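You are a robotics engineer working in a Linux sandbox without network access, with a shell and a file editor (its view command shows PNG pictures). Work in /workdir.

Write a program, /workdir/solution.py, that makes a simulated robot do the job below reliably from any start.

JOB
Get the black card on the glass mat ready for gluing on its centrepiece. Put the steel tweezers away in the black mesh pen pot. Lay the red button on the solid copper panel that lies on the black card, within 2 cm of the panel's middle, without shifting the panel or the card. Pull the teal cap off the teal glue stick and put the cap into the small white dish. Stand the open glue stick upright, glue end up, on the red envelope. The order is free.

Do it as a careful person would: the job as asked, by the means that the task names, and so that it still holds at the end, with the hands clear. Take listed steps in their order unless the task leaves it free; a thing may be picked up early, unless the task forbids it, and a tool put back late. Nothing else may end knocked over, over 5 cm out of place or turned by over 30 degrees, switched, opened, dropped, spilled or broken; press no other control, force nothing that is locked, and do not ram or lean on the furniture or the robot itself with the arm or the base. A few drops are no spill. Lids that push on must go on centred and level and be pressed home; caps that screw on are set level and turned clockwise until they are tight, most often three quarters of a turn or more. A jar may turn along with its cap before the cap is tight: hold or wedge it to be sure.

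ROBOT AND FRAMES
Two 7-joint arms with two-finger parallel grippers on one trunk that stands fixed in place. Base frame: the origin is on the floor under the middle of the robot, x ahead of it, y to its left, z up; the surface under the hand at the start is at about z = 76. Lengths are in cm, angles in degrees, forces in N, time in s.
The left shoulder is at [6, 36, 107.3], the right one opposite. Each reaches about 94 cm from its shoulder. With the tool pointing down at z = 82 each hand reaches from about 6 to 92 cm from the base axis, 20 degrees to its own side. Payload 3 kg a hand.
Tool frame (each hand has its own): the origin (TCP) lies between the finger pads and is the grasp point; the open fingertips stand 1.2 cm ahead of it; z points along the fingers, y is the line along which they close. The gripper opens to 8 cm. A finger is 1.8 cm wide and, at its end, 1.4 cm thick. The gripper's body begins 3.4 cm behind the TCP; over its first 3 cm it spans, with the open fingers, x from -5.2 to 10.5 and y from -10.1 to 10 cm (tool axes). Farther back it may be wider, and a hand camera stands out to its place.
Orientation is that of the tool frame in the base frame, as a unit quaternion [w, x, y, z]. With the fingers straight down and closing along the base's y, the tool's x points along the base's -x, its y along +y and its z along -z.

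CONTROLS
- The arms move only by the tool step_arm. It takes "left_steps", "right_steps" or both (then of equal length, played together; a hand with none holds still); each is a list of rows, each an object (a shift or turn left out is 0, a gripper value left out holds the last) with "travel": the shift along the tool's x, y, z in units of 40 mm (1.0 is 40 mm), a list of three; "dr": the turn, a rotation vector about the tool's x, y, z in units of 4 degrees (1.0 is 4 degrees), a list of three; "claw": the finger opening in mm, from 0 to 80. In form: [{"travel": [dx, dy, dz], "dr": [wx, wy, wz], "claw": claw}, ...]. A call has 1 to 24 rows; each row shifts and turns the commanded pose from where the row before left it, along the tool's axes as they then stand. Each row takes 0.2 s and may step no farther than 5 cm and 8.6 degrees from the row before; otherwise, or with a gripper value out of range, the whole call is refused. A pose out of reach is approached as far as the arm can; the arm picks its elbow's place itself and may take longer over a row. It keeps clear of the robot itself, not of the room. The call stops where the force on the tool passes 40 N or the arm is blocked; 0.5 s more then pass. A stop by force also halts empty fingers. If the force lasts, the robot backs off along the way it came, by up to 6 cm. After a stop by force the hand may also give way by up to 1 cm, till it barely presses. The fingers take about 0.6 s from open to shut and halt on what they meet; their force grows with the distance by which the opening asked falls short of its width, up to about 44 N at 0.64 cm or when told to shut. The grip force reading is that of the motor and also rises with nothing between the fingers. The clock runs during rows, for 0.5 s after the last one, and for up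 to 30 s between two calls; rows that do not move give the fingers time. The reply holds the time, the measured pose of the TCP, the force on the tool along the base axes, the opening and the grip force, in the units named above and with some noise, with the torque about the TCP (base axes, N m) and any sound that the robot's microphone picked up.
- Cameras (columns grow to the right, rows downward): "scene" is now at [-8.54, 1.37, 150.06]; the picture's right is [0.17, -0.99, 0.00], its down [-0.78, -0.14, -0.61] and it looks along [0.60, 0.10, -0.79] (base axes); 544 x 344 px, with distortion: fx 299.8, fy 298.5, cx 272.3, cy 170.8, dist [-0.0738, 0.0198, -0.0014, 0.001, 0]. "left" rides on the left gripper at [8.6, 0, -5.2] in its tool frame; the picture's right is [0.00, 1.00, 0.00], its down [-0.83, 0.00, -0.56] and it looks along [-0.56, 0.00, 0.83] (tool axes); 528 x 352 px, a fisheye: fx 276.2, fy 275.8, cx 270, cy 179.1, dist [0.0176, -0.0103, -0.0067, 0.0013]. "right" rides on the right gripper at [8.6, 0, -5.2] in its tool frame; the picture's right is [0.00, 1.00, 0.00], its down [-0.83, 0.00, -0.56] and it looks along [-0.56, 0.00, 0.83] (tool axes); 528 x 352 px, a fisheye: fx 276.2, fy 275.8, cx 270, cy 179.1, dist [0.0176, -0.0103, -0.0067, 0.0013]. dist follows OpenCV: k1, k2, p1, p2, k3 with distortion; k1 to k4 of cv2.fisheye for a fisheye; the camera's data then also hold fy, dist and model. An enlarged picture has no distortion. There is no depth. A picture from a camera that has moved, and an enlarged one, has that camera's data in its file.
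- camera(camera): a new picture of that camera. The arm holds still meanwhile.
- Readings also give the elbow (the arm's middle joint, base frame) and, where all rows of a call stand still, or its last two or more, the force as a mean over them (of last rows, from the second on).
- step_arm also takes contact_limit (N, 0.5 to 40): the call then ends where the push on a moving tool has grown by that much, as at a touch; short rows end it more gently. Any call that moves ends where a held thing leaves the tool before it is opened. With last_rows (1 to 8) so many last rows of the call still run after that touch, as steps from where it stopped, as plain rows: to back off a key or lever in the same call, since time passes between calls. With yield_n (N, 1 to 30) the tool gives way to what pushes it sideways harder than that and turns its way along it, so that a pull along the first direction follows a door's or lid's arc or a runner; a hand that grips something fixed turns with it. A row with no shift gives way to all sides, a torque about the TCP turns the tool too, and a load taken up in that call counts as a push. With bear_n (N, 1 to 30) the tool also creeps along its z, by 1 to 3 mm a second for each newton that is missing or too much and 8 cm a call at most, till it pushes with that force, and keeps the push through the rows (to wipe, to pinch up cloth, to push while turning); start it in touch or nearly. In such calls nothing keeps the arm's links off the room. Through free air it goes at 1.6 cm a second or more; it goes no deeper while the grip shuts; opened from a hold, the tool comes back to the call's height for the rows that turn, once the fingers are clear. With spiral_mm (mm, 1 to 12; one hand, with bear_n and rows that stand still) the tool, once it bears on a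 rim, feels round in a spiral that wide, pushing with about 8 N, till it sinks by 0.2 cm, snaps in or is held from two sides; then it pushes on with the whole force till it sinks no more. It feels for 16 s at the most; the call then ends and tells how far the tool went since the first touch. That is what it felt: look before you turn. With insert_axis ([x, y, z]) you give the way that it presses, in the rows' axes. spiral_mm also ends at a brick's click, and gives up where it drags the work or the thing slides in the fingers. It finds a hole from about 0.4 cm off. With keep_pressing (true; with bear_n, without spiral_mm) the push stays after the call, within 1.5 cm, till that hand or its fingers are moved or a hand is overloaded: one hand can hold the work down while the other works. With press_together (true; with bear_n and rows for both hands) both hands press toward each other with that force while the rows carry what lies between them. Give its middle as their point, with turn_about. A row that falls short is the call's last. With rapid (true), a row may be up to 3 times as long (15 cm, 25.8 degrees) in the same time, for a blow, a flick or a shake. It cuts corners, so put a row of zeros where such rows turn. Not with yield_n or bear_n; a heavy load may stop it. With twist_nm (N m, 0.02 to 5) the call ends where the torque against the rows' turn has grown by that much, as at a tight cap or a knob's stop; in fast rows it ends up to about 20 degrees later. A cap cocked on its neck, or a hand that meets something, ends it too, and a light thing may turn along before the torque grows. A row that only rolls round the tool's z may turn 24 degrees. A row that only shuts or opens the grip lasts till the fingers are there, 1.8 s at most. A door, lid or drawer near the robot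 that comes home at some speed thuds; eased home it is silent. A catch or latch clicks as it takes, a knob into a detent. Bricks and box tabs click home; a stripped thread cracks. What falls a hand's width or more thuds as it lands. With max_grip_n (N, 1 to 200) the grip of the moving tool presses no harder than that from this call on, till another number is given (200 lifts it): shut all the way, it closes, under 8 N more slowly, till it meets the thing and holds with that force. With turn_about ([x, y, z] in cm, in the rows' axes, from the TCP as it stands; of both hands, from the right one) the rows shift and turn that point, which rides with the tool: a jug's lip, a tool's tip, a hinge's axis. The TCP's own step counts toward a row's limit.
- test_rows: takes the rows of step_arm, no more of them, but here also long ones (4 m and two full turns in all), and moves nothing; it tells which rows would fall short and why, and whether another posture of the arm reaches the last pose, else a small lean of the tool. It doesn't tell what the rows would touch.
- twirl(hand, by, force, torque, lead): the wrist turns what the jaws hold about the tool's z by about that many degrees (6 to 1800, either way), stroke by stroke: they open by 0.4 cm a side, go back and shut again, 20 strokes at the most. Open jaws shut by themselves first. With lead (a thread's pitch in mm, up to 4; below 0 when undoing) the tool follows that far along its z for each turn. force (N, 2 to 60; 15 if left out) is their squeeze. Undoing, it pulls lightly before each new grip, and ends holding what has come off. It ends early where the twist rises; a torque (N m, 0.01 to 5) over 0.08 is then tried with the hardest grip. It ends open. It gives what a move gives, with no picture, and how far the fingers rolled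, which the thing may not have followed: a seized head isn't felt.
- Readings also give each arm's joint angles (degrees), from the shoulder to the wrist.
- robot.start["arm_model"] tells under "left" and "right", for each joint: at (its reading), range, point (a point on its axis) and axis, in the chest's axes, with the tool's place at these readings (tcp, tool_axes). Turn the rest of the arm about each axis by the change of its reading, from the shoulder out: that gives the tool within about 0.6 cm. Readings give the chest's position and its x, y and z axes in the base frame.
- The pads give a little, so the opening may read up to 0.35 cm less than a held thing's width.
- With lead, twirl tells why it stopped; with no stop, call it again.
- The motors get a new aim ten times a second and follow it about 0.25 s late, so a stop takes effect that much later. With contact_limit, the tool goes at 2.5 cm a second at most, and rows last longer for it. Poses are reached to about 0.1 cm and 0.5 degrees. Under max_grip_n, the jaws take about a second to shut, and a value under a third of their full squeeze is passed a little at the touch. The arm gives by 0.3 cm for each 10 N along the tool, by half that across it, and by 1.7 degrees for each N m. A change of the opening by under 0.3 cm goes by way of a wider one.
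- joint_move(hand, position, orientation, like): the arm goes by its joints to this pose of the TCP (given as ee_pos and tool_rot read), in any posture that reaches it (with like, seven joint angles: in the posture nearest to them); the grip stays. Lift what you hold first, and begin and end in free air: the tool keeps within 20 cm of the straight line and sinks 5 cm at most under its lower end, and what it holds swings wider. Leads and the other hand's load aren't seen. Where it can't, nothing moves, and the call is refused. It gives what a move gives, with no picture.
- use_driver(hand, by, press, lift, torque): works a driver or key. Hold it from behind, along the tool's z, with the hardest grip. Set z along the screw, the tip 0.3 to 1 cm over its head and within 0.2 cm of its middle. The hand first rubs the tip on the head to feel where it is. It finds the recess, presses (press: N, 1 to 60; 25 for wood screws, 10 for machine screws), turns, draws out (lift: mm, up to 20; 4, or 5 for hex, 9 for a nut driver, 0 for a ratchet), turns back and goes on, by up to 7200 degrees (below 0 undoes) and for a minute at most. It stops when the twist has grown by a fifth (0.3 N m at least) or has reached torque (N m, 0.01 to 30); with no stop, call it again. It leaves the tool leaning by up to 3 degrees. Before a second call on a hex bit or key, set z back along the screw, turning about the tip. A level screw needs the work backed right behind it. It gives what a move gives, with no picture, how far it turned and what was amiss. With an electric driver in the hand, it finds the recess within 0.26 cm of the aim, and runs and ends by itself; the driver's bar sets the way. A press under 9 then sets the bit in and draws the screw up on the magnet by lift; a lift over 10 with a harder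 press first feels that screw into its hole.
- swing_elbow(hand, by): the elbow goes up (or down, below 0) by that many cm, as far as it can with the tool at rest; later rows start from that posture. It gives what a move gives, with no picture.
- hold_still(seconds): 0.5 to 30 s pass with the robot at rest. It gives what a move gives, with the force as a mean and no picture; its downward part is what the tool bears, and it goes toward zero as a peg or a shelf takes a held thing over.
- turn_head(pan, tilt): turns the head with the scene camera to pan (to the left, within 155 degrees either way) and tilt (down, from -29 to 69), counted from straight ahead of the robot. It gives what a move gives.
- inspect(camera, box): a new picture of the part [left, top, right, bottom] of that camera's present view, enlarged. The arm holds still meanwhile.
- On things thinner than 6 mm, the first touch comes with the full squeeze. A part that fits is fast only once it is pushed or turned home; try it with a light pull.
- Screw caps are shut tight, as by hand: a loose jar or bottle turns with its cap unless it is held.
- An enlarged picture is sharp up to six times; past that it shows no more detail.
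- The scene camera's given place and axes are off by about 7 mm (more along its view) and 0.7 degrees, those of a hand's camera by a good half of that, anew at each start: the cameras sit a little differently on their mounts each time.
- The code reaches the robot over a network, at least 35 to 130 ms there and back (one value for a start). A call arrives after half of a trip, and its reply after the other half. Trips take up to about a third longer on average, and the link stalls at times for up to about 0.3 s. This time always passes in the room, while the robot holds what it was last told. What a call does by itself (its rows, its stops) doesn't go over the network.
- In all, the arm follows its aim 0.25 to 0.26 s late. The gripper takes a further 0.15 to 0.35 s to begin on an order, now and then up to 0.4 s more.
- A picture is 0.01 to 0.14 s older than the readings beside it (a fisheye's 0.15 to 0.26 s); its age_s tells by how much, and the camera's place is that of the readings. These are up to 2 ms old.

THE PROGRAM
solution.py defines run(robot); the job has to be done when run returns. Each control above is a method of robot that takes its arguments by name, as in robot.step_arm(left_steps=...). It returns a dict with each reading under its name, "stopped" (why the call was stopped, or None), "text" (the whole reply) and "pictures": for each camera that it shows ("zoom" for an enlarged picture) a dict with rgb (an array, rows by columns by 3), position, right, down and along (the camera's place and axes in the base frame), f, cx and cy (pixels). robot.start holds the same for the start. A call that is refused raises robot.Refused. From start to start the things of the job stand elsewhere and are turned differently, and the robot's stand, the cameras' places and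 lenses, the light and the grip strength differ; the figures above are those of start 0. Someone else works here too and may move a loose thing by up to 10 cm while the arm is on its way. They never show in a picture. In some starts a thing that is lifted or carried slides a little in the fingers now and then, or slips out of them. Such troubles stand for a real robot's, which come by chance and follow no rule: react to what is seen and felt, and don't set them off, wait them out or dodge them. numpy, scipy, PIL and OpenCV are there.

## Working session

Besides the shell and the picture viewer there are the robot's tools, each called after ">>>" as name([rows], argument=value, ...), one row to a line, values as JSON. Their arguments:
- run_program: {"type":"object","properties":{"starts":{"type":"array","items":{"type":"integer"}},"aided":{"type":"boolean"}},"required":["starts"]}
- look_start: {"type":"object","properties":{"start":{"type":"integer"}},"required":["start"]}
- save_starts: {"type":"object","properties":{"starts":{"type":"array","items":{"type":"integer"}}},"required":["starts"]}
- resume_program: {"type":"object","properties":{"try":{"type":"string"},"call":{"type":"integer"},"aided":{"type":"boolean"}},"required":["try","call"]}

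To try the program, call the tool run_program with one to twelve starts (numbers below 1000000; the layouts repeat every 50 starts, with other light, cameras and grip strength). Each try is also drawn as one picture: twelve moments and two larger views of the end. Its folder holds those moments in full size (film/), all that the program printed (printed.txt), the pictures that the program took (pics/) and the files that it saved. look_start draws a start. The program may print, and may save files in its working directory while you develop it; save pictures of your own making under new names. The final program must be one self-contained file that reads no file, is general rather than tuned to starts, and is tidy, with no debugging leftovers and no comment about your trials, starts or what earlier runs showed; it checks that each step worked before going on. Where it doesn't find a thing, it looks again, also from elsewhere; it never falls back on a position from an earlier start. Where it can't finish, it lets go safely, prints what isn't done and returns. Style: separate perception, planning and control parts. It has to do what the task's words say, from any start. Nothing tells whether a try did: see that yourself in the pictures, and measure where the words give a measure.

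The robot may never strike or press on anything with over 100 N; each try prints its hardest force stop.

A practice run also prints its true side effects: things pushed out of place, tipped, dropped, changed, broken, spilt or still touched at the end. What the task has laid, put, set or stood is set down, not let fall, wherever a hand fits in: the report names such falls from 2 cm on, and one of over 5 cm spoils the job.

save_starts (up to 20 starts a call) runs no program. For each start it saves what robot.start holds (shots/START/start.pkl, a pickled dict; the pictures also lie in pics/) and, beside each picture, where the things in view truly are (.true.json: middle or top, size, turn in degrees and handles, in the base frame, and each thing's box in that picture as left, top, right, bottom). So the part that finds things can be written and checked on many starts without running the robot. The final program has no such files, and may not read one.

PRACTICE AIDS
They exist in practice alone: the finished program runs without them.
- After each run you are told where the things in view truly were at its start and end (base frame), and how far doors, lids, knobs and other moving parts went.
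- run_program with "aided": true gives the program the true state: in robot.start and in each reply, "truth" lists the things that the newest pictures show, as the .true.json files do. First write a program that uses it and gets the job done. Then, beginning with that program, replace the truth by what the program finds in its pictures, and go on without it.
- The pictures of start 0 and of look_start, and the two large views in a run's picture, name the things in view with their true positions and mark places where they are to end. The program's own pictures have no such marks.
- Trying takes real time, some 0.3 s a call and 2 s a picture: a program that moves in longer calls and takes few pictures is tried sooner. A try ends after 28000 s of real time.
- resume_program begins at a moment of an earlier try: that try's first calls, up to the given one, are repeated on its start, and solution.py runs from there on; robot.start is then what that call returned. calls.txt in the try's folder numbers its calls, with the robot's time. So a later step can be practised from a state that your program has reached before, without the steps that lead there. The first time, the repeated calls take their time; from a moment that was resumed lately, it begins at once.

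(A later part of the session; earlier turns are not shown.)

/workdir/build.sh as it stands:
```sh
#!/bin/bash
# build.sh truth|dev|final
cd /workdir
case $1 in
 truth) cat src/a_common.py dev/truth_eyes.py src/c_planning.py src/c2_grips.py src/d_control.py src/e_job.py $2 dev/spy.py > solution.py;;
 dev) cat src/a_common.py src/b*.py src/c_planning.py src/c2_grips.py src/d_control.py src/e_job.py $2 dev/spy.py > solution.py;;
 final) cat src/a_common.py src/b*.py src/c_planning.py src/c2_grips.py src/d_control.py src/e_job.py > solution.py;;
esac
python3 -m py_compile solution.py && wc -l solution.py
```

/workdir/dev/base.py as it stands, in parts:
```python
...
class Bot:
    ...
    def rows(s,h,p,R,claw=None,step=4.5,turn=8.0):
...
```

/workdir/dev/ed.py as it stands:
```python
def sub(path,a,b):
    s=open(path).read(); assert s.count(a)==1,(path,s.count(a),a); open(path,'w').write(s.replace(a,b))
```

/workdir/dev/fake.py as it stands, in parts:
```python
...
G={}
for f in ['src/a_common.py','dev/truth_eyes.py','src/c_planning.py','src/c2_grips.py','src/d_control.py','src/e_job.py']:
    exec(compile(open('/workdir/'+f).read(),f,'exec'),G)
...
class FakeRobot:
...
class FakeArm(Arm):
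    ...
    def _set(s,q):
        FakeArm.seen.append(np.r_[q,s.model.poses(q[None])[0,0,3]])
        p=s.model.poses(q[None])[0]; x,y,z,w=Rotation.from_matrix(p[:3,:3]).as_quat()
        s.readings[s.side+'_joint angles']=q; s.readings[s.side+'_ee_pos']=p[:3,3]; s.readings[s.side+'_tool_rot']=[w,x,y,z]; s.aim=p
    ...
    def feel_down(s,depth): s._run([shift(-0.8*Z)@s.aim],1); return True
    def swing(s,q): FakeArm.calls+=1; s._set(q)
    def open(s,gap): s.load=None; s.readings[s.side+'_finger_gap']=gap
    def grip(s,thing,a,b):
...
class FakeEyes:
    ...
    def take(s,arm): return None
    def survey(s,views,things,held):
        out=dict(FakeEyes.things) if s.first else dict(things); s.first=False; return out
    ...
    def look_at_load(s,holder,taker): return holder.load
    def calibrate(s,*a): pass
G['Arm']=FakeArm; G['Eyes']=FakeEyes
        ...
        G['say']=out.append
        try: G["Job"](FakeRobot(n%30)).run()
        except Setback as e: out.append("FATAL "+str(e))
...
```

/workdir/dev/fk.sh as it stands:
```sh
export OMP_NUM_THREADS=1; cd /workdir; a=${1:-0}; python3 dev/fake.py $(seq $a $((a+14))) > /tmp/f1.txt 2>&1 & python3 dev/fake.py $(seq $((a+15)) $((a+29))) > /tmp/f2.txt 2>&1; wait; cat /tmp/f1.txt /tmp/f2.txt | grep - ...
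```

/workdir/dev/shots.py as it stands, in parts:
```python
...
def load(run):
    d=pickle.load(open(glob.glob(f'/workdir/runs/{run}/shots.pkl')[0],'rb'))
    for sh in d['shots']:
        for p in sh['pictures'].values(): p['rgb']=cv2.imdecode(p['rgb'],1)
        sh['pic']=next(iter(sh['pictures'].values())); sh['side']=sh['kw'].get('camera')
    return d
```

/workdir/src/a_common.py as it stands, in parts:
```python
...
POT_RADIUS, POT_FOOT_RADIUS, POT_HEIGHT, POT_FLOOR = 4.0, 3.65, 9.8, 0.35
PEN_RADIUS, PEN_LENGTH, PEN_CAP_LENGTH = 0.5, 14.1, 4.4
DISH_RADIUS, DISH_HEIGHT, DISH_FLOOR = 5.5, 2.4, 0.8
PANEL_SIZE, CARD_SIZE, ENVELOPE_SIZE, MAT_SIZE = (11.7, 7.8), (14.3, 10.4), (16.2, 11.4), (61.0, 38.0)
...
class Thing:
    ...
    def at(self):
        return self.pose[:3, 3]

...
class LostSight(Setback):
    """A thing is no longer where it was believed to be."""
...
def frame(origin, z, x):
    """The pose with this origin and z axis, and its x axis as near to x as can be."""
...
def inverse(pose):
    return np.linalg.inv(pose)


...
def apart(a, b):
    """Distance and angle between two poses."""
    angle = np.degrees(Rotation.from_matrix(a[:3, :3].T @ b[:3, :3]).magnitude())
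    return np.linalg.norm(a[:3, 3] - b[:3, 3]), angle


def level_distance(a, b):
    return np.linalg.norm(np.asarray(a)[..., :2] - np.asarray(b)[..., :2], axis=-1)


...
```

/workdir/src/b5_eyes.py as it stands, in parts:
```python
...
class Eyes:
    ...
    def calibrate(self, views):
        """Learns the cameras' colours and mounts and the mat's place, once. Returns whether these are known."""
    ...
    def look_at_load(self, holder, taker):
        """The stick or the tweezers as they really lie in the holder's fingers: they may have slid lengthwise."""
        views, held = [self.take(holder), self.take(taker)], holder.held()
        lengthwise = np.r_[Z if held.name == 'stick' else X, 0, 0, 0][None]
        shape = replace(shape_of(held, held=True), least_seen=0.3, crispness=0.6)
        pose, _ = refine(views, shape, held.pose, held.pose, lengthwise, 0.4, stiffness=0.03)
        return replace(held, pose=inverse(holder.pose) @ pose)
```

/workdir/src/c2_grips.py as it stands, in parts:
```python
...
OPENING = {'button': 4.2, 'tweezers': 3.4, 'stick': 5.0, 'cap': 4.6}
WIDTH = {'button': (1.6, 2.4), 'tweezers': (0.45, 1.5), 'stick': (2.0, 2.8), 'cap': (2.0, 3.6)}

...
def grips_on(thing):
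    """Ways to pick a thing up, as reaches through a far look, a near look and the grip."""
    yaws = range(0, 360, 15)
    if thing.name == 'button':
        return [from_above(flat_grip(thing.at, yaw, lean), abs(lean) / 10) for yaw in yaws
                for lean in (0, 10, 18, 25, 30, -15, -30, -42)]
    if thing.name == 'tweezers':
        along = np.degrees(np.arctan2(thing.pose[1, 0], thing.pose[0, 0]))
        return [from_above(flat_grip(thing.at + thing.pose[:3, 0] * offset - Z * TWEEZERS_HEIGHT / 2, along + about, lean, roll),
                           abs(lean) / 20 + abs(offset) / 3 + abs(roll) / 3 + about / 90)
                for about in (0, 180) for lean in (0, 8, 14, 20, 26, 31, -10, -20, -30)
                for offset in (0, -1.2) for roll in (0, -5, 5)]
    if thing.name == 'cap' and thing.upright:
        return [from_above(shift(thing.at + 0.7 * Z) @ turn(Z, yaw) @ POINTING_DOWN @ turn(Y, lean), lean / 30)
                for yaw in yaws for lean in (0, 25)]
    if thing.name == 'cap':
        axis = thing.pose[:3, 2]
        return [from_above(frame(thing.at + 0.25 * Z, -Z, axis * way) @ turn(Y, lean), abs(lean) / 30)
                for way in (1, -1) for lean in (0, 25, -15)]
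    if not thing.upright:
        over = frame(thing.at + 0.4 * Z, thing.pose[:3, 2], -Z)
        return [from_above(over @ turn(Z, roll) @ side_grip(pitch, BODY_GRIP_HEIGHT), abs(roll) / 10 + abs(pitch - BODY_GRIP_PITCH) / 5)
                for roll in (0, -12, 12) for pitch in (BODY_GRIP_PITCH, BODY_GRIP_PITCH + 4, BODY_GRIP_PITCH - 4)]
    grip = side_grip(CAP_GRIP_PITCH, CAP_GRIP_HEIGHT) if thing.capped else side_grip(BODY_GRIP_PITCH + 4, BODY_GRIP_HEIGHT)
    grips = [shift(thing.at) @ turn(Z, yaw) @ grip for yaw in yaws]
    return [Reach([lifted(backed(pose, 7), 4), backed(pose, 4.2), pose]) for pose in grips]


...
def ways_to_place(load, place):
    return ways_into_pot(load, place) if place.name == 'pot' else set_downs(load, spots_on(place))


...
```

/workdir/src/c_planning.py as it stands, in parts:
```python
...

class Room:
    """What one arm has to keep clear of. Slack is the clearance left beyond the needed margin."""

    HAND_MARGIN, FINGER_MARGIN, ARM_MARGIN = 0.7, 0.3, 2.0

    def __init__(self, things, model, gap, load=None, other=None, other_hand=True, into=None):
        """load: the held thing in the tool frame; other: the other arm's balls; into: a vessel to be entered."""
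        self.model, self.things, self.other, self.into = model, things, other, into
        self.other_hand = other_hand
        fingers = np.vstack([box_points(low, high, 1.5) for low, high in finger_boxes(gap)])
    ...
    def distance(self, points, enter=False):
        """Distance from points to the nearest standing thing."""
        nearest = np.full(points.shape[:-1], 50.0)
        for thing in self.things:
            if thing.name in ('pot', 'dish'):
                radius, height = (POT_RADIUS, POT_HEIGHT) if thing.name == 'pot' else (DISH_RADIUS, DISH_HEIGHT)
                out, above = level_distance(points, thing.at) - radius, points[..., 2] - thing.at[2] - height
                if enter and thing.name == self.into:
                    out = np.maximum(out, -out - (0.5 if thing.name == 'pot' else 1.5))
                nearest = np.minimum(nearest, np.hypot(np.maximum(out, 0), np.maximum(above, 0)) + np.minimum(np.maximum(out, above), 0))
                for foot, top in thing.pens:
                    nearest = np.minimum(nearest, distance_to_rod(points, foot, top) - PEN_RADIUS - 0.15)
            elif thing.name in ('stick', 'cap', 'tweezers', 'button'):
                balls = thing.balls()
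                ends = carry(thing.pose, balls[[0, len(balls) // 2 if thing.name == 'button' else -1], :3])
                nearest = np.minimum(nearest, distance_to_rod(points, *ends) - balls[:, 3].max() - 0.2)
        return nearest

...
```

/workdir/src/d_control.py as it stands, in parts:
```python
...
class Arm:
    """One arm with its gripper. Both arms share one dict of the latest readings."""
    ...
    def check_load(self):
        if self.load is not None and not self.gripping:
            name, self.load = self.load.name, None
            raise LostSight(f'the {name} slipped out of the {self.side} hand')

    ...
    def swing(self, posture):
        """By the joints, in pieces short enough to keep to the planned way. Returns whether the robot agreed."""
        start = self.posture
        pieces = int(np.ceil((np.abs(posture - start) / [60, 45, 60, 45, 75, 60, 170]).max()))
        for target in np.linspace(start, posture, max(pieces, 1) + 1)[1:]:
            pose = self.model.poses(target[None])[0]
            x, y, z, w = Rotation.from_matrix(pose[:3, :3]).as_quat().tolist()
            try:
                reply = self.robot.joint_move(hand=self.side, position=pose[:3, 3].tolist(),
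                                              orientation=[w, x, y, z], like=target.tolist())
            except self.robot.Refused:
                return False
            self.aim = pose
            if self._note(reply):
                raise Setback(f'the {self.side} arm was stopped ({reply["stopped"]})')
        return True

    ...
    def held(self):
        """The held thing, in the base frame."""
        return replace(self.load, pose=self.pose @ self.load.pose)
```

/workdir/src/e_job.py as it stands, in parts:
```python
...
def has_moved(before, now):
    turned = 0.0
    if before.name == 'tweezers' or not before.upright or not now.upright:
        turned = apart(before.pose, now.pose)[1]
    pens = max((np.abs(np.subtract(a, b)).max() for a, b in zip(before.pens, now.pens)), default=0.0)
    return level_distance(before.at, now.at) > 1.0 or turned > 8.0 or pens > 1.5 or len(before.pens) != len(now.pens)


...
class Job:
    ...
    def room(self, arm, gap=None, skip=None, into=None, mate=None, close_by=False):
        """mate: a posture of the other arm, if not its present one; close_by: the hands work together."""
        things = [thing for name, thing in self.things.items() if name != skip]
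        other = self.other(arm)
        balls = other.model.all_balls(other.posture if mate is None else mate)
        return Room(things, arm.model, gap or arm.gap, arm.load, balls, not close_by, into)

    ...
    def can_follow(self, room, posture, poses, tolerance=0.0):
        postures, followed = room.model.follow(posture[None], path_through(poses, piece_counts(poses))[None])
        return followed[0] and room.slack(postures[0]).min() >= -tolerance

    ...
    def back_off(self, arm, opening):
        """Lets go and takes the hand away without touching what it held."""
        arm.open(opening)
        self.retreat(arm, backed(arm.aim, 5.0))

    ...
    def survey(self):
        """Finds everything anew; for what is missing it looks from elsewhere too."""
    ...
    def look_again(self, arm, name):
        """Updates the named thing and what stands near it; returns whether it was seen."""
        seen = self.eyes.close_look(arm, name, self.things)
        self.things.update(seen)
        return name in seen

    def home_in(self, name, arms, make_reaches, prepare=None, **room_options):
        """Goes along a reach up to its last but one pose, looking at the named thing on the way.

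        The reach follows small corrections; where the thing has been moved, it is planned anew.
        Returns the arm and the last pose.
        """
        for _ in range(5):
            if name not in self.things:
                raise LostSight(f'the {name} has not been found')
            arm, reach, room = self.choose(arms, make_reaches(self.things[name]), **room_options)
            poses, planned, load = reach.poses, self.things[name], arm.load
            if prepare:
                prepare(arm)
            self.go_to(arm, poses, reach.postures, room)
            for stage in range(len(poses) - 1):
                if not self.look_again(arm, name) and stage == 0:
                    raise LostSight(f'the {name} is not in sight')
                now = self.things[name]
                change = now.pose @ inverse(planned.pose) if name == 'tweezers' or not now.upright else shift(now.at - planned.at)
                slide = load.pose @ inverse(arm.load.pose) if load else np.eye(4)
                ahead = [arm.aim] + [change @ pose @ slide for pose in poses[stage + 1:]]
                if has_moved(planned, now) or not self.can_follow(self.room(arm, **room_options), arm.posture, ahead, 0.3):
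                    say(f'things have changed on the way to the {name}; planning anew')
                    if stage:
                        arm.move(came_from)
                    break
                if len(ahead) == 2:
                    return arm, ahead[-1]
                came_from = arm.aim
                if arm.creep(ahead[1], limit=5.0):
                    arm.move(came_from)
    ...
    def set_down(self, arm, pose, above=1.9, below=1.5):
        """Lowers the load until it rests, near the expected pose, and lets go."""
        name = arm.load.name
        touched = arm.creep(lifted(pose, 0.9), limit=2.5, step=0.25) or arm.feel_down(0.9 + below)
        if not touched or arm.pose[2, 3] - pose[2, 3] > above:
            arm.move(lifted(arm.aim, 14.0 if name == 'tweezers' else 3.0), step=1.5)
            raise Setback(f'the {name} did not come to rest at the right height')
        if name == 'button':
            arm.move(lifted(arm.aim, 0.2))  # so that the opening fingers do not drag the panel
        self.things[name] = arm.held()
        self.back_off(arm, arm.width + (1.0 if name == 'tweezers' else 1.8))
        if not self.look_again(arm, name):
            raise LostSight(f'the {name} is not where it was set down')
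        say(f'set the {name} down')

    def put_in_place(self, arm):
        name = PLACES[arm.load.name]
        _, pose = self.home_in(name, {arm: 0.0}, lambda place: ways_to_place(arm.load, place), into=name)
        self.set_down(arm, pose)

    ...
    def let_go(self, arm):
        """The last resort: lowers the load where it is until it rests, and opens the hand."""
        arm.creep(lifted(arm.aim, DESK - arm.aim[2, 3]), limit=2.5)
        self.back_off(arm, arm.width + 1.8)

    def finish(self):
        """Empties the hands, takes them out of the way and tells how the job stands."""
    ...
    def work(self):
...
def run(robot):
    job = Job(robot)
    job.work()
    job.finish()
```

```bash
cd /workdir && python3 - <<'E'
import sys; sys.path.insert(0,'dev')
from ed import sub
sub('src/a_common.py',"DISH_RADIUS, DISH_HEIGHT, DISH_FLOOR = 5.5, 2.4, 0.8","DISH_RADIUS, DISH_FLOOR_RADIUS, DISH_HEIGHT, DISH_FLOOR = 5.5, 3.3, 2.4, 0.8")
p='src/c_planning.py'
sub(p,"""            if thing.name in ('pot', 'dish'):
                radius, height = (POT_RADIUS, POT_HEIGHT) if thing.name == 'pot' else (DISH_RADIUS, DISH_HEIGHT)
                out, above = level_distance(points, thing.at) - radius, points[..., 2] - thing.at[2] - height
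                if enter and thing.name == self.into:
                    out = np.maximum(out, -out - (0.5 if thing.name == 'pot' else 1.5))
                nearest = np.minimum(nearest, np.hypot(np.maximum(out, 0), np.maximum(above, 0)) + np.minimum(np.maximum(out, above), 0))
                for foot, top in thing.pens:
""","""            if thing.name in ('pot', 'dish'):
                nearest = np.minimum(nearest, distance_to_vessel(points, thing, enter and thing.name == self.into))
                for foot, top in thing.pens:
""")
sub(p,'''class Room:
''','''def distance_to_vessel(points, vessel, hollow):
    """Distance from points to the pot or the dish as a solid, or to its wall alone; below 0 within."""
    radius, height = (POT_RADIUS, POT_HEIGHT) if vessel.name == 'pot' else (DISH_RADIUS, DISH_HEIGHT)
    radii, heights = level_distance(points, vessel.at), points[..., 2] - vessel.at[2]
    out, above = radii - radius, heights - height
    solid = np.hypot(np.maximum(out, 0), np.maximum(above, 0)) + np.minimum(np.maximum(out, above), 0)
    if not hollow:
        return solid
    if vessel.name == 'pot':
        return np.maximum(solid, -out - 0.5)
    return np.maximum(solid, 0.8 * (heights - DISH_FLOOR) - 0.6 * (radii - DISH_FLOOR_RADIUS))


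class Room:
''')
p='src/c2_grips.py'
sub(p,"""WIDTH = {""","""RELEASE = {'button': 1.8, 'tweezers': 1.0, 'stick': 1.8, 'cap': 1.0}  # by how much the fingers open to let go
WIDTH = {""")
sub(p,"frame(thing.at + 0.25 * Z, -Z, axis * way)","frame(thing.at + 0.65 * Z, -Z, axis * way)")
p='src/e_job.py'
sub(p,"self.back_off(arm, arm.width + (1.0 if name == 'tweezers' else 1.8))","self.back_off(arm, arm.width + RELEASE[name])")
sub(p,"self.back_off(arm, arm.width + 1.8)","self.back_off(arm, arm.width + RELEASE[arm.load.name])")
sub(p,"lambda place: ways_to_place(arm.load, place), into=name)","lambda place: ways_to_place(arm.load, place),\n                               gap=arm.width + RELEASE[arm.load.name], into=name)")
sub(p,"""        for _ in range(5):
            if name not in self.things:""","""        for attempt in range(5):
            if name not in self.things:""")
sub(p,"""                if not self.look_again(arm, name) and stage == 0:
                    raise LostSight(f'the {name} is not in sight')
""","""                seen = self.look_again(arm, name)
                if not seen and stage == 0:
                    raise LostSight(f'the {name} is not in sight')
                doubtful = not seen and attempt < 2  # the fingers may hide it from near by, if it is there each time from afar
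""")
sub(p,"""                if has_moved(planned, now) or not self.can_follow(self.room(arm, **room_options), arm.posture, ahead, 0.3):
""","""                clear = self.can_follow(self.room(arm, **room_options), arm.posture, ahead, 0.3)
                if doubtful or has_moved(planned, now) or not clear:
""")
p='src/b5_eyes.py'
sub(p,"""0.4, stiffness=0.03)
        return replace(held, pose=inverse(holder.pose) @ pose)""","""0.4, stiffness=0.03)
        if held.name == 'stick' and apart(pose, held.pose)[0] < 0.75:
            return holder.load  # the height of the grip is known better than the pictures tell it
        return replace(held, pose=inverse(holder.pose) @ pose)""")
sub('dev/fake.py',"FakeArm.calls+=1; s._set(q)\n","FakeArm.calls+=1; s._set(q); return True\n")
sub('dev/fake.py',"def survey(s,views,things,held):","def survey(s,views,things,held,guess):")
sub('dev/fake.py',"def calibrate(s,*a): pass","def calibrate(s,*a): return True")
sub('dev/fake.py','''try: G["Job"](FakeRobot(n%30)).run()''','''try: j=G["Job"](FakeRobot(n%30)); j.work(); j.finish()''')
E
sed -i "s/^cd .*//" dev/fk.sh; time (bash dev/fk.sh 0; bash dev/fk.sh 30)
```

```text
0 ['pulled the cap off x1'] 82 calls 28.8 s [ -24  -33   -9   53   -6    5 -162   28] [ 38  68  62 163  88  90  72]
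1 ['pulled the cap off x1'] 85 calls 27.2 s [ -24  -33   -8   55  -22    9 -162   28] [ 43  66  43 163  85  99  87]
2 ['pulled the cap off x1'] 81 calls 22.7 s [ -33  -33   -9   83  -23    9 -162   25] [ 55  52  64 163 102  89  66]
3 ['pulled the cap off x1'] 75 calls 21.6 s [ -24  -33   -8   72  -24    8 -162   36] [ 38  57  44 163  84  94  72]
4 ['pulled the cap off x1'] 87 calls 21.0 s [ -30  -33   -8   72  -25  -14 -162   33] [ 41  58  66 163  83  89  73]
5 ['pulled the cap off x1'] 81 calls 20.1 s [ -34  -33  -20   75   -8    3 -162   30] [ 37  56  65 165  91  92  81]
6 ['pulled the cap off x1'] 88 calls 25.9 s [ -33  -45   -9   64  -10    8 -162   30] [ 36  62  64 166 102  96  66]
7 ['pulled the cap off x1'] 83 calls 22.3 s [ -24  -33   -9   84  -22    8 -170   30] [ 43  47  45 163 102  95  66]
8 ['pulled the cap off x1'] 90 calls 22.4 s [ -42  -33   -6   84  -55   17 -162   23] [ 52  47  61 165 108  90  58]
9 ['pulled the cap off x1'] 85 calls 26.8 s [ -33  -33   -9   82  -17    9 -162   28] [ 41  52  64 163 102  89  66]
10 ['pulled the cap off x1'] 91 calls 30.8 s [ -61  -33   -8   50  -18    0 -162   33] [ 42  73  80 163  83  90  72]
11 ['pulled the cap off x1'] 88 calls 25.9 s [ -33  -33   -9   69  -16    9 -162   22] [ 52  60  64 163 102  95  65]
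12 ['pulled the cap off x1'] 87 calls 25.5 s [ -61  -48   -6   84  -25    4 -184   22] [ 51  49  97 168 100  91  72]
13 ['pulled the cap off x1'] 83 calls 27.9 s [ -33  -33   -9   61   -8    9 -162   29] [ 54  65  64 163 102  95  66]
14 ['pulled the cap off x1'] 83 calls 27.7 s [ -50  -34   -9   41   -4    7 -175   35] [ 34  77  70 164 111  88  69]
15 ['pulled the cap off x1'] 86 calls 27.6 s [ -46  -33   -9   74  -51    8 -162   25] [ 52  58  66 163 102  96  66]
16 ['pulled the cap off x1'] 90 calls 24.2 s [ -33  -33   -9   83  -22    9 -162   25] [ 56  52  64 163 102  94  65]
17 ['pulled the cap off x1'] 89 calls 29.4 s [ -61  -33  -10   50  -12    0 -162   36] [ 38  73  80 163  82  87  78]
18 ['pulled the cap off x1'] 82 calls 26.4 s [ -24  -33   -9   83  -61    9 -162   19] [ 54  52  42 163 102  89  66]
19 ['pulled the cap off x1'] 86 calls 21.4 s [ -51  -33   -9   64  -14    9 -162   28] [ 55  64  70 163 102  95  66]
20 ['pulled the cap off x1'] 89 calls 25.1 s [ -55  -33   -9   62  -69    9 -162   23] [ 56  64  75 163 102  90  66]
21 ['pulled the cap off x1'] 82 calls 23.5 s [ -46  -33   -6   73  -42   17 -162   21] [ 62  58  66 163 115 129  63]
22 ['pulled the cap off x1'] 84 calls 22.7 s [ -55  -33   -6   75  -20   16 -162   25] [ 48  56  75 163 120  81  56]
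23 ['pulled the cap off x1'] 83 calls 22.6 s [ -33  -33   -9   71  -16    9 -162   28] [ 52  59  64 163 102  92  66]
24 ['pulled the cap off x1'] 87 calls 28.3 s [ -34  -33   -9   75  -33   12 -162   29] [ 46  56  65 163 103  92  84]
25 ['pulled the cap off x1'] 83 calls 27.4 s [ -24  -33   -9   84  -31    8 -162   19] [ 47  47  45 163 102  90  66]
26 ['pulled the cap off x1'] 84 calls 27.9 s [ -33  -33  -13   64  -19   12 -162   29] [ 45  62  64 163  91  87  72]
27 ['pulled the cap off x1'] 85 calls 27.3 s [ -42  -33   -9   84  -30    9 -174   27] [ 38  47  61 163 102  94  66]
28 ['pulled the cap off x1'] 87 calls 27.6 s [ -55  -33   -6   75  -24    6 -162   29] [ 41  56  75 164 118  88  55]
29 ['pulled the cap off x1'] 80 calls 25.2 s [ -55  -33   -9   82  -35    8 -162   24] [ 35  54  73 163 101  90  66]
0
Still running in the background as job /tmp/bash_jobs.1000/00a13fa478bf (pid 3988).
```

```bash
cd /workdir && cat > dev/drops.py <<'E'

# ---- dev: forced slips, one per thing at a chance moment of its way
import os
_rng=np.random.default_rng(int.from_bytes(os.urandom(4),'little'))
_plan={}
def _slip(arm):
    print('!! forced slip of',arm.load.name,'capped' if arm.load.capped else '',arm.held().at.round(1))
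    arm.robot.step_arm(**{arm.side+'_steps':[{'claw':10*(arm.gap+1.5)}]})
    rep=arm.robot.step_arm(**{arm.side+'_steps':[{'claw':0.0}]}); arm.readings.update(rep); arm.aim=arm.pose; arm.check_load()
_step0,_swing0=Arm._step,Arm.swing
def _due(arm):
    if arm.load is None or arm.load.name not in DROP or _plan.get(arm.load.name): return False
    if all(a.load and a.load.name==arm.load.name for a in _ARMS): return False
    return _rng.random()<DROP[arm.load.name]
def _step(s,rows,**o):
    if len(rows)>4 and not o and _due(s):
        _plan[s.load.name]=True; _step0(s,rows[:_rng.integers(len(rows)//3,len(rows))+1]); _slip(s)
    return _step0(s,rows,**o)
def _swing(s,p):
    r=_swing0(s,p)
    if _due(s): _plan[s.load.name]=True; _slip(s)
    return r
_ARMS=[]; _init0=Arm.__init__
def _init(s,*a): _init0(s,*a); _ARMS.append(s)
Arm._step,Arm.swing,Arm.__init__=_step,_swing,_init
DROP={'button':0.6,'tweezers':0.4,'stick':0.4,'cap':0.5}
E
grep -n "slipped" runs/009*/printed.txt runs/010*/printed.txt
```

```text
runs/009_start0/printed.txt:2:[30] setback: the button slipped out of the right hand
```

```bash
cd /workdir && tail -n +32 /tmp/bash_jobs.1000/00a13fa478bf/stdout | grep -v "^[0-9]* \['pulled the cap off x1'\]" | cut -c1-300; cat /tmp/bash_jobs.1000/00a13fa478bf/stderr | tail -5; sed -i "s/\"set the\",\"done\"/\"set the\",\"done\",\"pulled\"/" dev/fake.py; ./build.sh dev dev/drops.py
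```

```text
0

real	14m13.806s
user	27m8.134s
sys	0m13.603s
1933 solution.py
```

>>> run_program(starts=[6,7,8], aided=true)

```text
start 6: the program ran to its end; ended at 878 s after 326 calls; force stops 0; side effects: glue stick tipped; picture: runs/013_start6/film.png
truly, at the start (base frame, cm): steel craft tweezers middle [76.6, -7.2, 76.8], turned -122.0 degrees; pen pot middle [33.8, -8.7, 80.9], turned -49.0 degrees; button middle [46.4, 27.5, 76.2], turned 148.0 degrees; copper spacer panel middle [58.7, 14.5, 76.6], turned -93.0 degrees; glue stick middle [45.0, -13.0, 80.3], turned -90.0 degrees; small dish middle [55.0, -7.2, 77.7], turned 89.0 degrees; red envelope middle [30.2, 23.6, 76.0], turned -81.0 degrees; red gel pen cap middle [36.5, -11.0, 86.7], turned -49.0 degrees; glue stick cap middle [45.0, -13.0, 84.1], turned -90.0 degrees; yellow gel pen cap middle [35.7, -11.7, 86.8], turned -49.0 degrees; red gel pen middle [34.7, -8.9, 82.3], turned -49.0 degrees; yellow gel pen middle [33.9, -9.6, 82.3], turned -49.0 degrees; black card panel middle [58.7, 14.7, 76.5], turned -94.0 degrees; white background panel middle [61.5, -25.0, 76.0], turned -92.0 degrees; copper art deco frame middle [59.6, 4.6, 76.5], turned -95.0 degrees; clear glue cap middle [72.7, 26.1, 78.1], turned -90.0 degrees
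truly, at the end (base frame, cm): steel craft tweezers middle [35.3, -8.4, 82.1], turned 88.0 degrees; pen pot middle [33.8, -8.7, 80.9], turned -49.0 degrees; button middle [58.5, 14.7, 76.8], turned 99.0 degrees; copper spacer panel middle [58.7, 14.5, 76.6], turned -93.0 degrees; glue stick middle [52.0, -14.1, 77.7], turned 66.0 degrees; small dish middle [55.0, -7.2, 77.7], turned 89.0 degrees; red envelope middle [30.2, 23.6, 76.0], turned -81.0 degrees; craft glue bottle middle [42.7, -57.0, 77.5], turned -90.0 degrees; white insert paper middle [59.0, -60.5, 76.0]; cream card base middle [57.5, -40.5, 76.0], turned -88.0 degrees; sliding press bed middle [69.4, 65.0, 81.3], slid to 0.0 (shut 0.0, open 17.0); ruler middle [51.5, 87.0, 76.1], turned -89.0 degrees; yellow gel pen cap middle [35.7, -11.8, 86.8], turned -48.0 degrees; press crank middle [77.0, 61.8, 85.1], turned to 0.0 degrees (shut 0.0, open 360.0); red gel pen cap middle [36.4, -11.2, 86.7], turned -47.0 degrees
truly, parts that move: sliding press bed slides from 0 (shut) to 170 (open) mm: 0 at the start, 0 to 0 on the way, 0 at the end; press crank turns from 0 (shut) to 360 (open) degrees: 0 at the start, 0 to 0 on the way, 0 at the end; tweezer leg turns from 0 (shut) to 4 (open) degrees: -0 at the start, -0 to 0.1 on the way, -0 at the end
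 changed on the way to the tweezers; planning anew
[200] ~~ look: tweezers seen [ 81.51 -28.39  76.28] true [35.3, -8.4, 82.1]
[200] things have changed on the way to the tweezers; planning anew
[205] ~~ look: tweezers seen [ 76.7  -31.27  76.28] true [35.3, -8.4, 82.1]; tweezers turn off [ 1.   -0.08  0.  ] yaw 88.0
[205] things have changed on the way to the tweezers; planning anew
[210] ~~ look: tweezers seen [ 77.69 -35.84  76.28] true [35.3, -8.4, 82.1]; tweezers turn off [0.05 1.   0.  ] yaw 88.0
[210] things have changed on the way to the tweezers; planning anew
[210] setback: could not get lined up with the tweezers
[212] ~~ look: tweezers seen [ 77.58 -27.04  76.28] true [35.3, -8.4, 82.1]
[212] things have changed on the way to the tweezers; planning anew
[215] ~~ look: tweezers seen [ 77.48 -26.94  76.28] true [35.3, -8.4, 82.1]
[217] ~~ look: tweezers seen [ 77.46 -25.94  76.28] true [35.3, -8.4, 82.1]; tweezers turn off [0.02 1.   0.  ] yaw 88.0
[217] things have changed on the way to the tweezers; planning anew
[220] ~~ look: tweezers seen [ 77.56 -30.84  76.28] true [35.3, -8.4, 82.1]
[220] things have changed on the way to the tweezers; planning anew
[223] ~~ look: tweezers seen [ 77.5  -27.79  76.28] true [35.3, -8.4, 82.1]
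[223] things have changed on the way to the tweezers; planning anew
[225] ~~ look: tweezers seen [ 77.5  -28.09  76.28] true [35.3, -8.4, 82.1]
[227] ~~ look: tweezers seen [ 77.45 -26.49  76.28] true [35.3, -8.4, 82.1]; tweezers turn off [0. 1. 0.] yaw 88.0
[227] things have changed on the way to the tweezers; planning anew
[228] setback: could not get lined up with the tweezers
!! forced slip of stick capped [ 44.9 -12.9  80.8]
[238] setback: the stick slipped out of the right hand
[260] ~~ survey: stick seen [ 52.96 -14.56  77.25] true [52.0, -14.1, 77.7]
[282] ~~ survey: tweezers seen [ 77.83 -27.53  76.28] true [35.3, -8.4, 82.1]; tweezers turn off [0.1 1.  0. ] yaw 88.0
[282] setback: no way to reach it clear of other things
[282] setback: no way to reach it clear of other things
[282] setback: no way to reach it clear of other things
[282] setback: no way to reach it clear of other things
[324] ~~ survey: tweezers seen [ 77.84 -27.28  76.28] true [35.3, -8.4, 82.1]; tweezers turn off [0.09 1.   0.  ] yaw 88.0
[326] done: the button on the middle of the copper panel
[326] NOT done: the tweezers in the pen pot
[326] NOT done: the open glue stick upright on the envelope
[326] NOT done: the cap in the dish
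cpu 376.1

start 7: the program ran to its end; ended at 981 s after 376 calls; force stops 0; side effects: none; picture: runs/013_start7/film.png
truly, at the start (base frame, cm): steel craft tweezers middle [71.6, -17.2, 76.8], turned -122.0 degrees; pen pot middle [31.0, 0.3, 80.9], turned -98.0 degrees; button middle [30.7, 12.2, 76.2], turned -93.0 degrees; copper spacer panel middle [53.7, 4.5, 76.6], turned -93.0 degrees; glue stick middle [40.0, -23.0, 80.3], turned -90.0 degrees; small dish middle [55.2, -21.7, 77.7], turned -1.0 degrees; red envelope middle [31.3, 22.4, 76.0], turned -97.0 degrees; glue stick cap middle [40.0, -23.0, 84.1], turned -90.0 degrees; clear glue cap middle [67.7, 16.1, 78.1], turned -90.0 degrees; black card panel middle [53.7, 4.7, 76.5], turned -94.0 degrees; copper offcut middle [71.3, 25.5, 76.6], turned 70.0 degrees; glass craft mat middle [64.1, 4.7, 76.2], turned -90.0 degrees; copper offcut middle [73.2, 26.6, 76.5], turned 90.0 degrees; copper tree base middle [73.0, 11.0, 76.6], turned -63.0 degrees; copper offcut middle [74.8, 26.0, 76.7], turned 117.0 degrees; copper offcut middle [76.6, 24.9, 76.6], turned 86.0 degrees
truly, at the end (base frame, cm): steel craft tweezers middle [32.1, 1.5, 81.5], turned 138.0 degrees; pen pot middle [31.0, 0.3, 80.9], turned -98.0 degrees; button middle [53.4, 4.6, 76.8], turned -139.0 degrees; copper spacer panel middle [53.7, 4.5, 76.6], turned -94.0 degrees; glue stick middle [31.6, 22.7, 80.4], turned 90.0 degrees; small dish middle [55.2, -21.7, 77.7], turned -1.0 degrees; red envelope middle [31.3, 22.4, 76.0], turned -97.0 degrees; craft glue bottle middle [37.7, -67.0, 77.5], turned -90.0 degrees; cream card base middle [52.5, -50.5, 76.0], turned -88.0 degrees; sliding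 press bed middle [64.4, 55.0, 81.3], slid to 0.0 (shut 0.0, open 17.0); white insert paper middle [54.0, -70.5, 76.0]; ruler middle [46.5, 77.0, 76.1], turned -89.0 degrees; white background panel middle [56.5, -35.0, 76.0], turned -92.0 degrees; red mounting card middle [60.0, 71.5, 76.0], turned -96.0 degrees; press crank middle [72.0, 51.8, 85.1], turned to 0.0 degrees (shut 0.0, open 360.0); kraft gift tag middle [65.5, -43.5, 76.0], turned -94.0 degrees
truly, parts that move: sliding press bed slides from 0 (shut) to 170 (open) mm: 0 at the start, 0 to 0 on the way, 0 at the end; press crank turns from 0 (shut) to 360 (open) degrees: 0 at the start, 0 to 0 on the way, 0 at the end; tweezer leg turns from 0 (shut) to 4 (open) degrees: -0 at the start, -0 to 0.1 on the way, -0 at the end
[30] holding the button
[31] setback: the button slipped out of the right hand
!! forced slip of button  [35.1 10.7 82.2]
[65] setback: the button slipped out of the left hand
[93] holding the button
[94] setback: the button slipped out of the right hand
[125] holding the button
[135] set the button down
[147] holding the tweezers
!! forced slip of tweezers  [29.2  2.2 95.4]
[162] heard thud
[163] setback: the tweezers slipped out of the left hand
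[205] ~~ survey: tweezers seen [78.88 28.15 76.78] true [32.1, 1.5, 81.5]; tweezers turn off [-0.14 -0.99  0.  ] yaw 138.0
[208] setback: no clear way for the left arm
[208] setback: no clear way for the left arm
[214] setback: the tweezers is not in sight
[234] ~~ survey: tweezers seen [78.81 28.61 76.78] true [32.1, 1.5, 81.5]; tweezers turn off [-0.09 -1.    0.  ] yaw 138.0
[236] setback: no clear way for the left arm
[244] holding the stick
[257] pulled the cap off
[266] set the stick down
!! forced slip of cap  [47.9 -7.3 91.8]
[271] heard thud
[272] setback: the cap slipped out of the right hand
[315] ~~ survey: tweezers seen [78.87 28.15 76.78] true [32.1, 1.5, 81.5]; tweezers turn off [-0.13 -0.99  0.  ] yaw 138.0
[323] holding the cap
[325] ~~ copper art deco frame moved [54.6 -5.4 76.5] -> [55.0, -4.9, 76.5]
[332] set the cap down
[374] ~~ survey: tweezers seen [78.93 28.1  76.78] true [32.1, 1.5, 81.5]; tweezers turn off [-0.14 -0.99  0.  ] yaw 138.0
[376] done: the button on the middle of the copper panel
[376] NOT done: the tweezers in the pen pot
[376] done: the open glue stick upright on the envelope
[376] done: the cap in the dish
cpu 392.1

start 8: the program ran to its end; ended at 650 s after 275 calls; force stops 0; side effects: glue stick/cap tipped; picture: runs/013_start8/film.png
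truly, at the start (base frame, cm): steel craft tweezers middle [71.6, -17.1, 76.8], turned -122.0 degrees; pen pot middle [25.4, -10.9, 80.9], turned 54.0 degrees; button middle [23.3, 23.1, 76.2], turned 51.0 degrees; copper spacer panel middle [53.7, 4.5, 76.6], turned -93.0 degrees; glue stick middle [40.0, -23.0, 80.3], turned -90.0 degrees; small dish middle [52.9, -19.7, 77.7], turned -90.0 degrees; red envelope middle [35.4, 8.1, 76.0], turned -95.0 degrees; clear glue cap middle [67.7, 16.1, 78.1], turned -90.0 degrees; glue stick cap middle [40.0, -23.0, 84.1], turned -90.0 degrees; glass craft mat middle [64.1, 4.7, 76.2], turned -90.0 degrees; copper tree base middle [73.0, 11.0, 76.6], turned -63.0 degrees; black card panel middle [53.7, 4.7, 76.5], turned -94.0 degrees; wide copper tree tier middle [73.5, 12.2, 76.5], turned -30.0 degrees; copper tree top middle [75.2, 9.4, 76.5], turned -63.0 degrees; yellow gel pen cap middle [27.9, -8.3, 86.8], turned 54.0 degrees; copper offcut middle [71.3, 25.5, 76.6], turned 70.0 degrees
truly, at the end (base frame, cm): steel craft tweezers middle [25.3, -8.4, 82.1], turned -136.0 degrees; pen pot middle [25.4, -10.9, 80.9], turned 54.0 degrees; button middle [53.6, 4.3, 76.8], turned -9.0 degrees; copper spacer panel middle [53.4, 4.4, 76.6], turned -93.0 degrees; glue stick middle [35.5, 7.6, 80.4], turned -113.0 degrees; small dish middle [52.9, -19.7, 77.7], turned -90.0 degrees; red envelope middle [35.4, 8.1, 76.0], turned -95.0 degrees; craft glue bottle middle [37.7, -67.0, 77.5], turned -90.0 degrees; cream card base middle [52.5, -50.5, 76.0], turned -88.0 degrees; sliding press bed middle [64.4, 55.0, 81.3], slid to 0.0 (shut 0.0, open 17.0); white insert paper middle [54.0, -70.5, 76.0]; ruler middle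 [46.5, 77.0, 76.1], turned -89.0 degrees; white background panel middle [56.5, -35.0, 76.0], turned -92.0 degrees; red mounting card middle [60.0, 71.5, 76.0], turned -96.0 degrees; press crank middle [72.0, 51.8, 85.1], turned to 0.0 degrees (shut 0.0, open 360.0); kraft gift tag middle [65.5, -43.5, 76.0], turned -94.0 degrees
truly, parts that move: sliding press bed slides from 0 (shut) to 170 (open) mm: 0 at the start, 0 to 0 on the way, 0 at the end; press crank turns from 0 (shut) to 360 (open) degrees: 0 at the start, 0 to 0 on the way, 0 at the end; tweezer leg turns from 0 (shut) to 4 (open) degrees: -0 at the start, -0 to -0 on the way, -0 at the end
!! forced slip of button  [23.1 23.2 82.2]
[34] setback: the button slipped out of the right hand
[56] ~~ survey: tweezers seen [ 71.31 -17.95  76.78] true [71.6, -17.1, 76.8]
[65] holding the button
[75] set the button down
!! forced slip of tweezers  [ 71.5 -17.3  83. ]
[86] setback: the tweezers slipped out of the right hand
[107] ~~ survey: tweezers seen [ 71.46 -17.85  76.78] true [71.6, -17.2, 76.8]
[116] holding the tweezers
[136] ~~ tweezers in left off [-0.65 -0.02  0.11] tilt 95
[139] ~~ tweezers in left off [-0.58  0.04  0.1 ] tilt 95
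[144] set the tweezers down
[154] holding the stick
!! forced slip of stick capped [36.2  8.4 83.6]
[157] setback: the stick slipped out of the right hand
[188] holding the stick
[202] pulled the cap off
[211] set the stick down
!! forced slip of cap  [51.3  4.6 94.6]
[216] heard thud
[217] setback: the cap slipped out of the left hand
[245] holding the cap
[247] ~~ cap in right off [ 0.36 -0.06  0.41] tilt 91
[247] ~~ copper spacer panel moved [53.7  4.5 76.6] -> [53.4, 4.4, 76.6]
[247] ~~ black card panel moved [53.8  4.7 76.5] -> [53.5, 4.6, 76.5]
[254] set the cap down
[275] done: the button on the middle of the copper panel
[275] done: the tweezers in the pen pot
[275] done: the open glue stick upright on the envelope
[275] done: the cap in the dish
cpu 176.7
```

```bash
cd /workdir && head -32 runs/013_start6/printed.txt | cut -c1-200; grep -n "locate steel" runs/013_start6/calls.log | cut -c1-90 | head -24; echo; awk '/^2[4-9] |^3[01] |^8[6-9] |^9[0-4] |^11[8-9] |^12[0-6] /{p=1} /^32 |^95 |^127 /{p=0} p' runs/013_start7/calls.log | grep -v "survey>tour\|locate [bt]\|travel" | cut -c1-205 | sed 's/step_arm //; s/joint_move /JM /'
```

```text
[31] holding the button
!! forced slip of button  [52.8 21.1 86.2]
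[33] heard thud
[34] setback: the button slipped out of the left hand
[63] holding the button
[73] set the button down
[88] holding the tweezers
!! forced slip of tweezers  [35.4 -7.  96.4]
[107] heard thud
[108] setback: the tweezers slipped out of the left hand
[150] ~~ survey: tweezers seen [ 78.09 -23.28  76.28] true [35.3, -8.4, 82.1]
[154] ~~ look: tweezers seen [ 83.23 -31.37  76.28] true [35.3, -8.4, 82.1]; tweezers turn off [-1.  -0.1  0. ] yaw 88.0
[154] things have changed on the way to the tweezers; planning anew
[157] ~~ look: tweezers seen [ 81.48 -29.99  76.28] true [35.3, -8.4, 82.1]
[157] things have changed on the way to the tweezers; planning anew
[162] ~~ look: tweezers seen [ 82.49 -29.99  76.28] true [35.3, -8.4, 82.1]
[162] things have changed on the way to the tweezers; planning anew
[164] ~~ look: tweezers seen [ 82.38 -29.99  76.28] true [35.3, -8.4, 82.1]
[166] ~~ look: tweezers seen [ 82.41 -35.89  76.28] true [35.3, -8.4, 82.1]
[166] things have changed on the way to the tweezers; planning anew
[169] ~~ look: tweezers seen [ 82.35 -31.79  76.28] true [35.3, -8.4, 82.1]; tweezers turn off [0.01 1.   0.  ] yaw 88.0
[169] things have changed on the way to the tweezers; planning anew
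[169] setback: could not get lined up with the tweezers
[174] ~~ look: tweezers seen [ 77.46 -30.73  76.28] true [35.3, -8.4, 82.1]
[174] things have changed on the way to the tweezers; planning anew
[177] ~~ look: tweezers seen [ 77.41 -29.78  76.28] true [35.3, -8.4, 82.1]
[179] ~~ look: tweezers seen [ 77.5  -25.39  76.28] true [35.3, -8.4, 82.1]; tweezers turn off [-0.01  1.    0.  ] yaw 88.0
[179] things have changed on the way to the tweezers; planning anew
[183] ~~ look: tweezers seen [ 77.45 -29.34  76.28] true [35.3, -8.4, 82.1]
[183] things have changed on the way to the tweezers; planning anew
[186] ~~ look: tweezers seen [ 77.5  -28.89  76.28] true [35.3, -8.4, 82.1]
[188] ~~ look: tweezers seen [ 77.4  -26.24  76.28] true [35.3, -8.4, 82.1]; tweezers turn off [0. 1. 0.] yaw 88.0
32:     locate steel 7.0 60 [76.52 -7.32 76.78] 0.70 / 0.62
80:     locate steel 7.0 60 [76.52 -7.27 76.78] 0.77 / 0.62
127:     locate steel 7.0 60 [76.56 -7.12 76.78] 0.82 / 0.62
132:     locate steel 7.0 60 [76.51 -7.27 76.78] 0.79 / 0.62
186:     locate steel 7.0 60 [ 77.89 -31.62  76.28] 0.55 / 0.62
218:     locate steel 7.0 60 [ 78.09 -23.28  76.28] 0.59 / 0.62
228:     locate steel 7.0 60 [ 78.09 -23.28  76.28] 0.59 / 0.62
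235:     locate steel 7.0 60 [ 83.23 -31.37  76.28] 0.65 / 0.62
241:     locate steel 7.0 60 [ 81.48 -29.99  76.28] 0.68 / 0.62
249:     locate steel 7.0 60 [ 82.49 -29.99  76.28] 0.70 / 0.62
254:     locate steel 7.0 60 [ 82.38 -29.99  76.28] 0.76 / 0.62
259:     locate steel 7.0 60 [ 82.41 -35.89  76.28] 0.73 / 0.62
265:     locate steel 7.0 60 [ 82.35 -31.79  76.28] 0.66 / 0.62
273:     locate steel 7.0 60 [ 77.46 -30.73  76.28] 0.66 / 0.62
279:     locate steel 7.0 60 [ 77.41 -29.78  76.28] 0.67 / 0.62
284:     locate steel 7.0 60 [ 77.5  -25.39  76.28] 0.70 / 0.62
291:     locate steel 7.0 60 [ 77.45 -29.34  76.28] 0.72 / 0.62
297:     locate steel 7.0 60 [ 77.5  -28.89  76.28] 0.76 / 0.62
302:     locate steel 7.0 60 [ 77.4  -26.24  76.28] 0.71 / 0.62
309:     locate steel 7.0 60 [ 77.57 -30.93  76.28] 0.65 / 0.62
315:     locate steel 7.0 60 [ 77.46 -26.74  76.28] 0.67 / 0.62
320:     locate steel 7.0 60 [ 83.26 -31.42  76.28] 0.65 / 0.62
326:     locate steel 7.0 60 [ 81.51 -28.39  76.28] 0.67 / 0.62
334:     locate steel 7.0 60 [ 76.7  -31.27  76.28] 0.66 / 0.62

24 t=68.4 camera home_in>look_again>close_look>take
     locate red 1.1 1 [30.63 12.21 76.  ] 0.96 / 0.55
25 t=74.3 work>pick>home_in>creep right [30.71, 12.09, 80.72] gap 4.18 F [-0.1, 0.3, -0.1] J [36, 28, 25, 128, -25, 28, -160]  
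26 t=74.3 camera home_in>look_again>close_look>take
     locate red 1.1 1 [30.63 12.01 76.  ] 0.88 / 0.55
27 t=76.9 _run_code>work>pick>creep right [30.71, 11.99, 77.97] gap 4.18 F [0.2, 0.1, -0.3] J [37, 32, 23, 127, -28, 26, -158]  
28 t=79.2 work>pick>feel_down>creep right [30.76, 11.94, 77.24] gap 4.18 F [-0.1, 0.8, -0.1] J [38, 33, 22, 126, -29, 25, -157] stopped in row 9 (right hand): the force on the tool changed by as m
29 t=80.4 _run_code>work>pick>grip right [30.69, 11.93, 77.26] gap 2.02 F [-0.7, 0.2, 0.6] J [38, 33, 22, 126, -29, 25, -157]  
30 t=82.2 work>pick>retreat>move right [30.7, 11.9, 84.89] gap 2.02 F [-0.4, -0.2, 0.2] J [31, 23, 30, 129, -21, 33, -163]  
31 t=84.6 put_in_place>home_in>go_to>move right [44.65, 7.48, 87.99] gap 0.0 F [0.9, 0.1, 0.6] J [24, 23, 25, 120, -15, 40, -154] stopped in row 8 (right hand): the held thing left the tool; the c
86 t=228.7 pick>home_in>go_to>move right [35.08, 10.76, 91.09] gap 4.21 F [-0.7, -0.1, 0.8] J [40, 14, 18, 127, -7, 40, -162]  
87 t=228.7 camera home_in>look_again>close_look>take
     locate red 1.1 1 [35.03 10.86 76.  ] 0.97 / 0.55
88 t=234.7 work>pick>home_in>creep right [35.08, 10.79, 80.57] gap 4.21 F [0.0, -0.1, -0.2] J [44, 28, 13, 126, -13, 28, -157]  
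89 t=234.7 camera home_in>look_again>close_look>take
     locate red 1.1 1 [34.88 10.71 76.  ] 0.88 / 0.55
90 t=237.3 _run_code>work>pick>creep right [34.9, 10.66, 77.92] gap 4.21 F [1.0, -0.2, 0.4] J [45, 31, 12, 126, -15, 25, -156]  
91 t=239.7 work>pick>feel_down>creep right [34.88, 10.8, 77.24] gap 4.21 F [0.5, -0.7, -0.2] J [45, 32, 12, 125, -16, 24, -156] stopped in row 9 (right hand): the force on the tool changed by as m
92 t=241.4 _run_code>work>pick>grip right [34.9, 10.68, 77.23] gap 2.01 F [0.5, -0.2, 0.3] J [45, 32, 12, 125, -16, 24, -156]  
93 t=243.2 work>pick>retreat>move right [34.84, 10.55, 84.89] gap 2.01 F [0.0, 0.2, 0.6] J [41, 22, 17, 128, -12, 32, -159]  
94 t=245.5 put_in_place>home_in>go_to>move right [46.61, 6.81, 87.8] gap 0.01 F [0.1, 0.3, 0.4] J [35, 23, 11, 118, -7, 39, -155] stopped in row 7 (right hand): the held thing left the tool; the c
119 t=307.9 camera home_in>look_again>close_look>take
     locate red 1.1 1 [37.88  9.86 76.  ] 0.96 / 0.55
120 t=313.8 work>pick>home_in>creep right [37.75, 9.91, 80.67] gap 4.18 F [-0.6, 0.2, 0.5] J [32, 30, 22, 124, -22, 30, -170]  
121 t=313.8 camera home_in>look_again>close_look>take
     locate red 1.1 1 [37.83  9.71 76.  ] 0.87 / 0.55
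122 t=316.5 _run_code>work>pick>creep right [37.83, 9.76, 77.93] gap 4.18 F [0.3, -0.8, -0.1] J [34, 33, 20, 123, -24, 27, -168]  
123 t=318.9 work>pick>feel_down>creep right [37.83, 9.72, 77.24] gap 4.18 F [-0.4, 0.1, 0.1] J [34, 34, 19, 123, -25, 26, -168] stopped in row 9 (right hand): the force on the tool changed by as m
124 t=320.6 _run_code>work>pick>grip right [37.83, 9.72, 77.24] gap 2.02 F [-0.8, 0.3, 0.3] J [34, 34, 19, 123, -25, 26, -168]  
125 t=322.4 work>pick>retreat>move right [37.89, 9.75, 84.85] gap 2.03 F [0.5, 0.4, 0.2] J [28, 24, 26, 125, -19, 34, -172]  
126 t=324.8 put_in_place>home_in>go_to>move right [53.58, 4.53, 89.78] gap 2.03 F [-0.7, 1.0, 0.0] J [24, 27, 18, 110, -12, 45, -162]  
```

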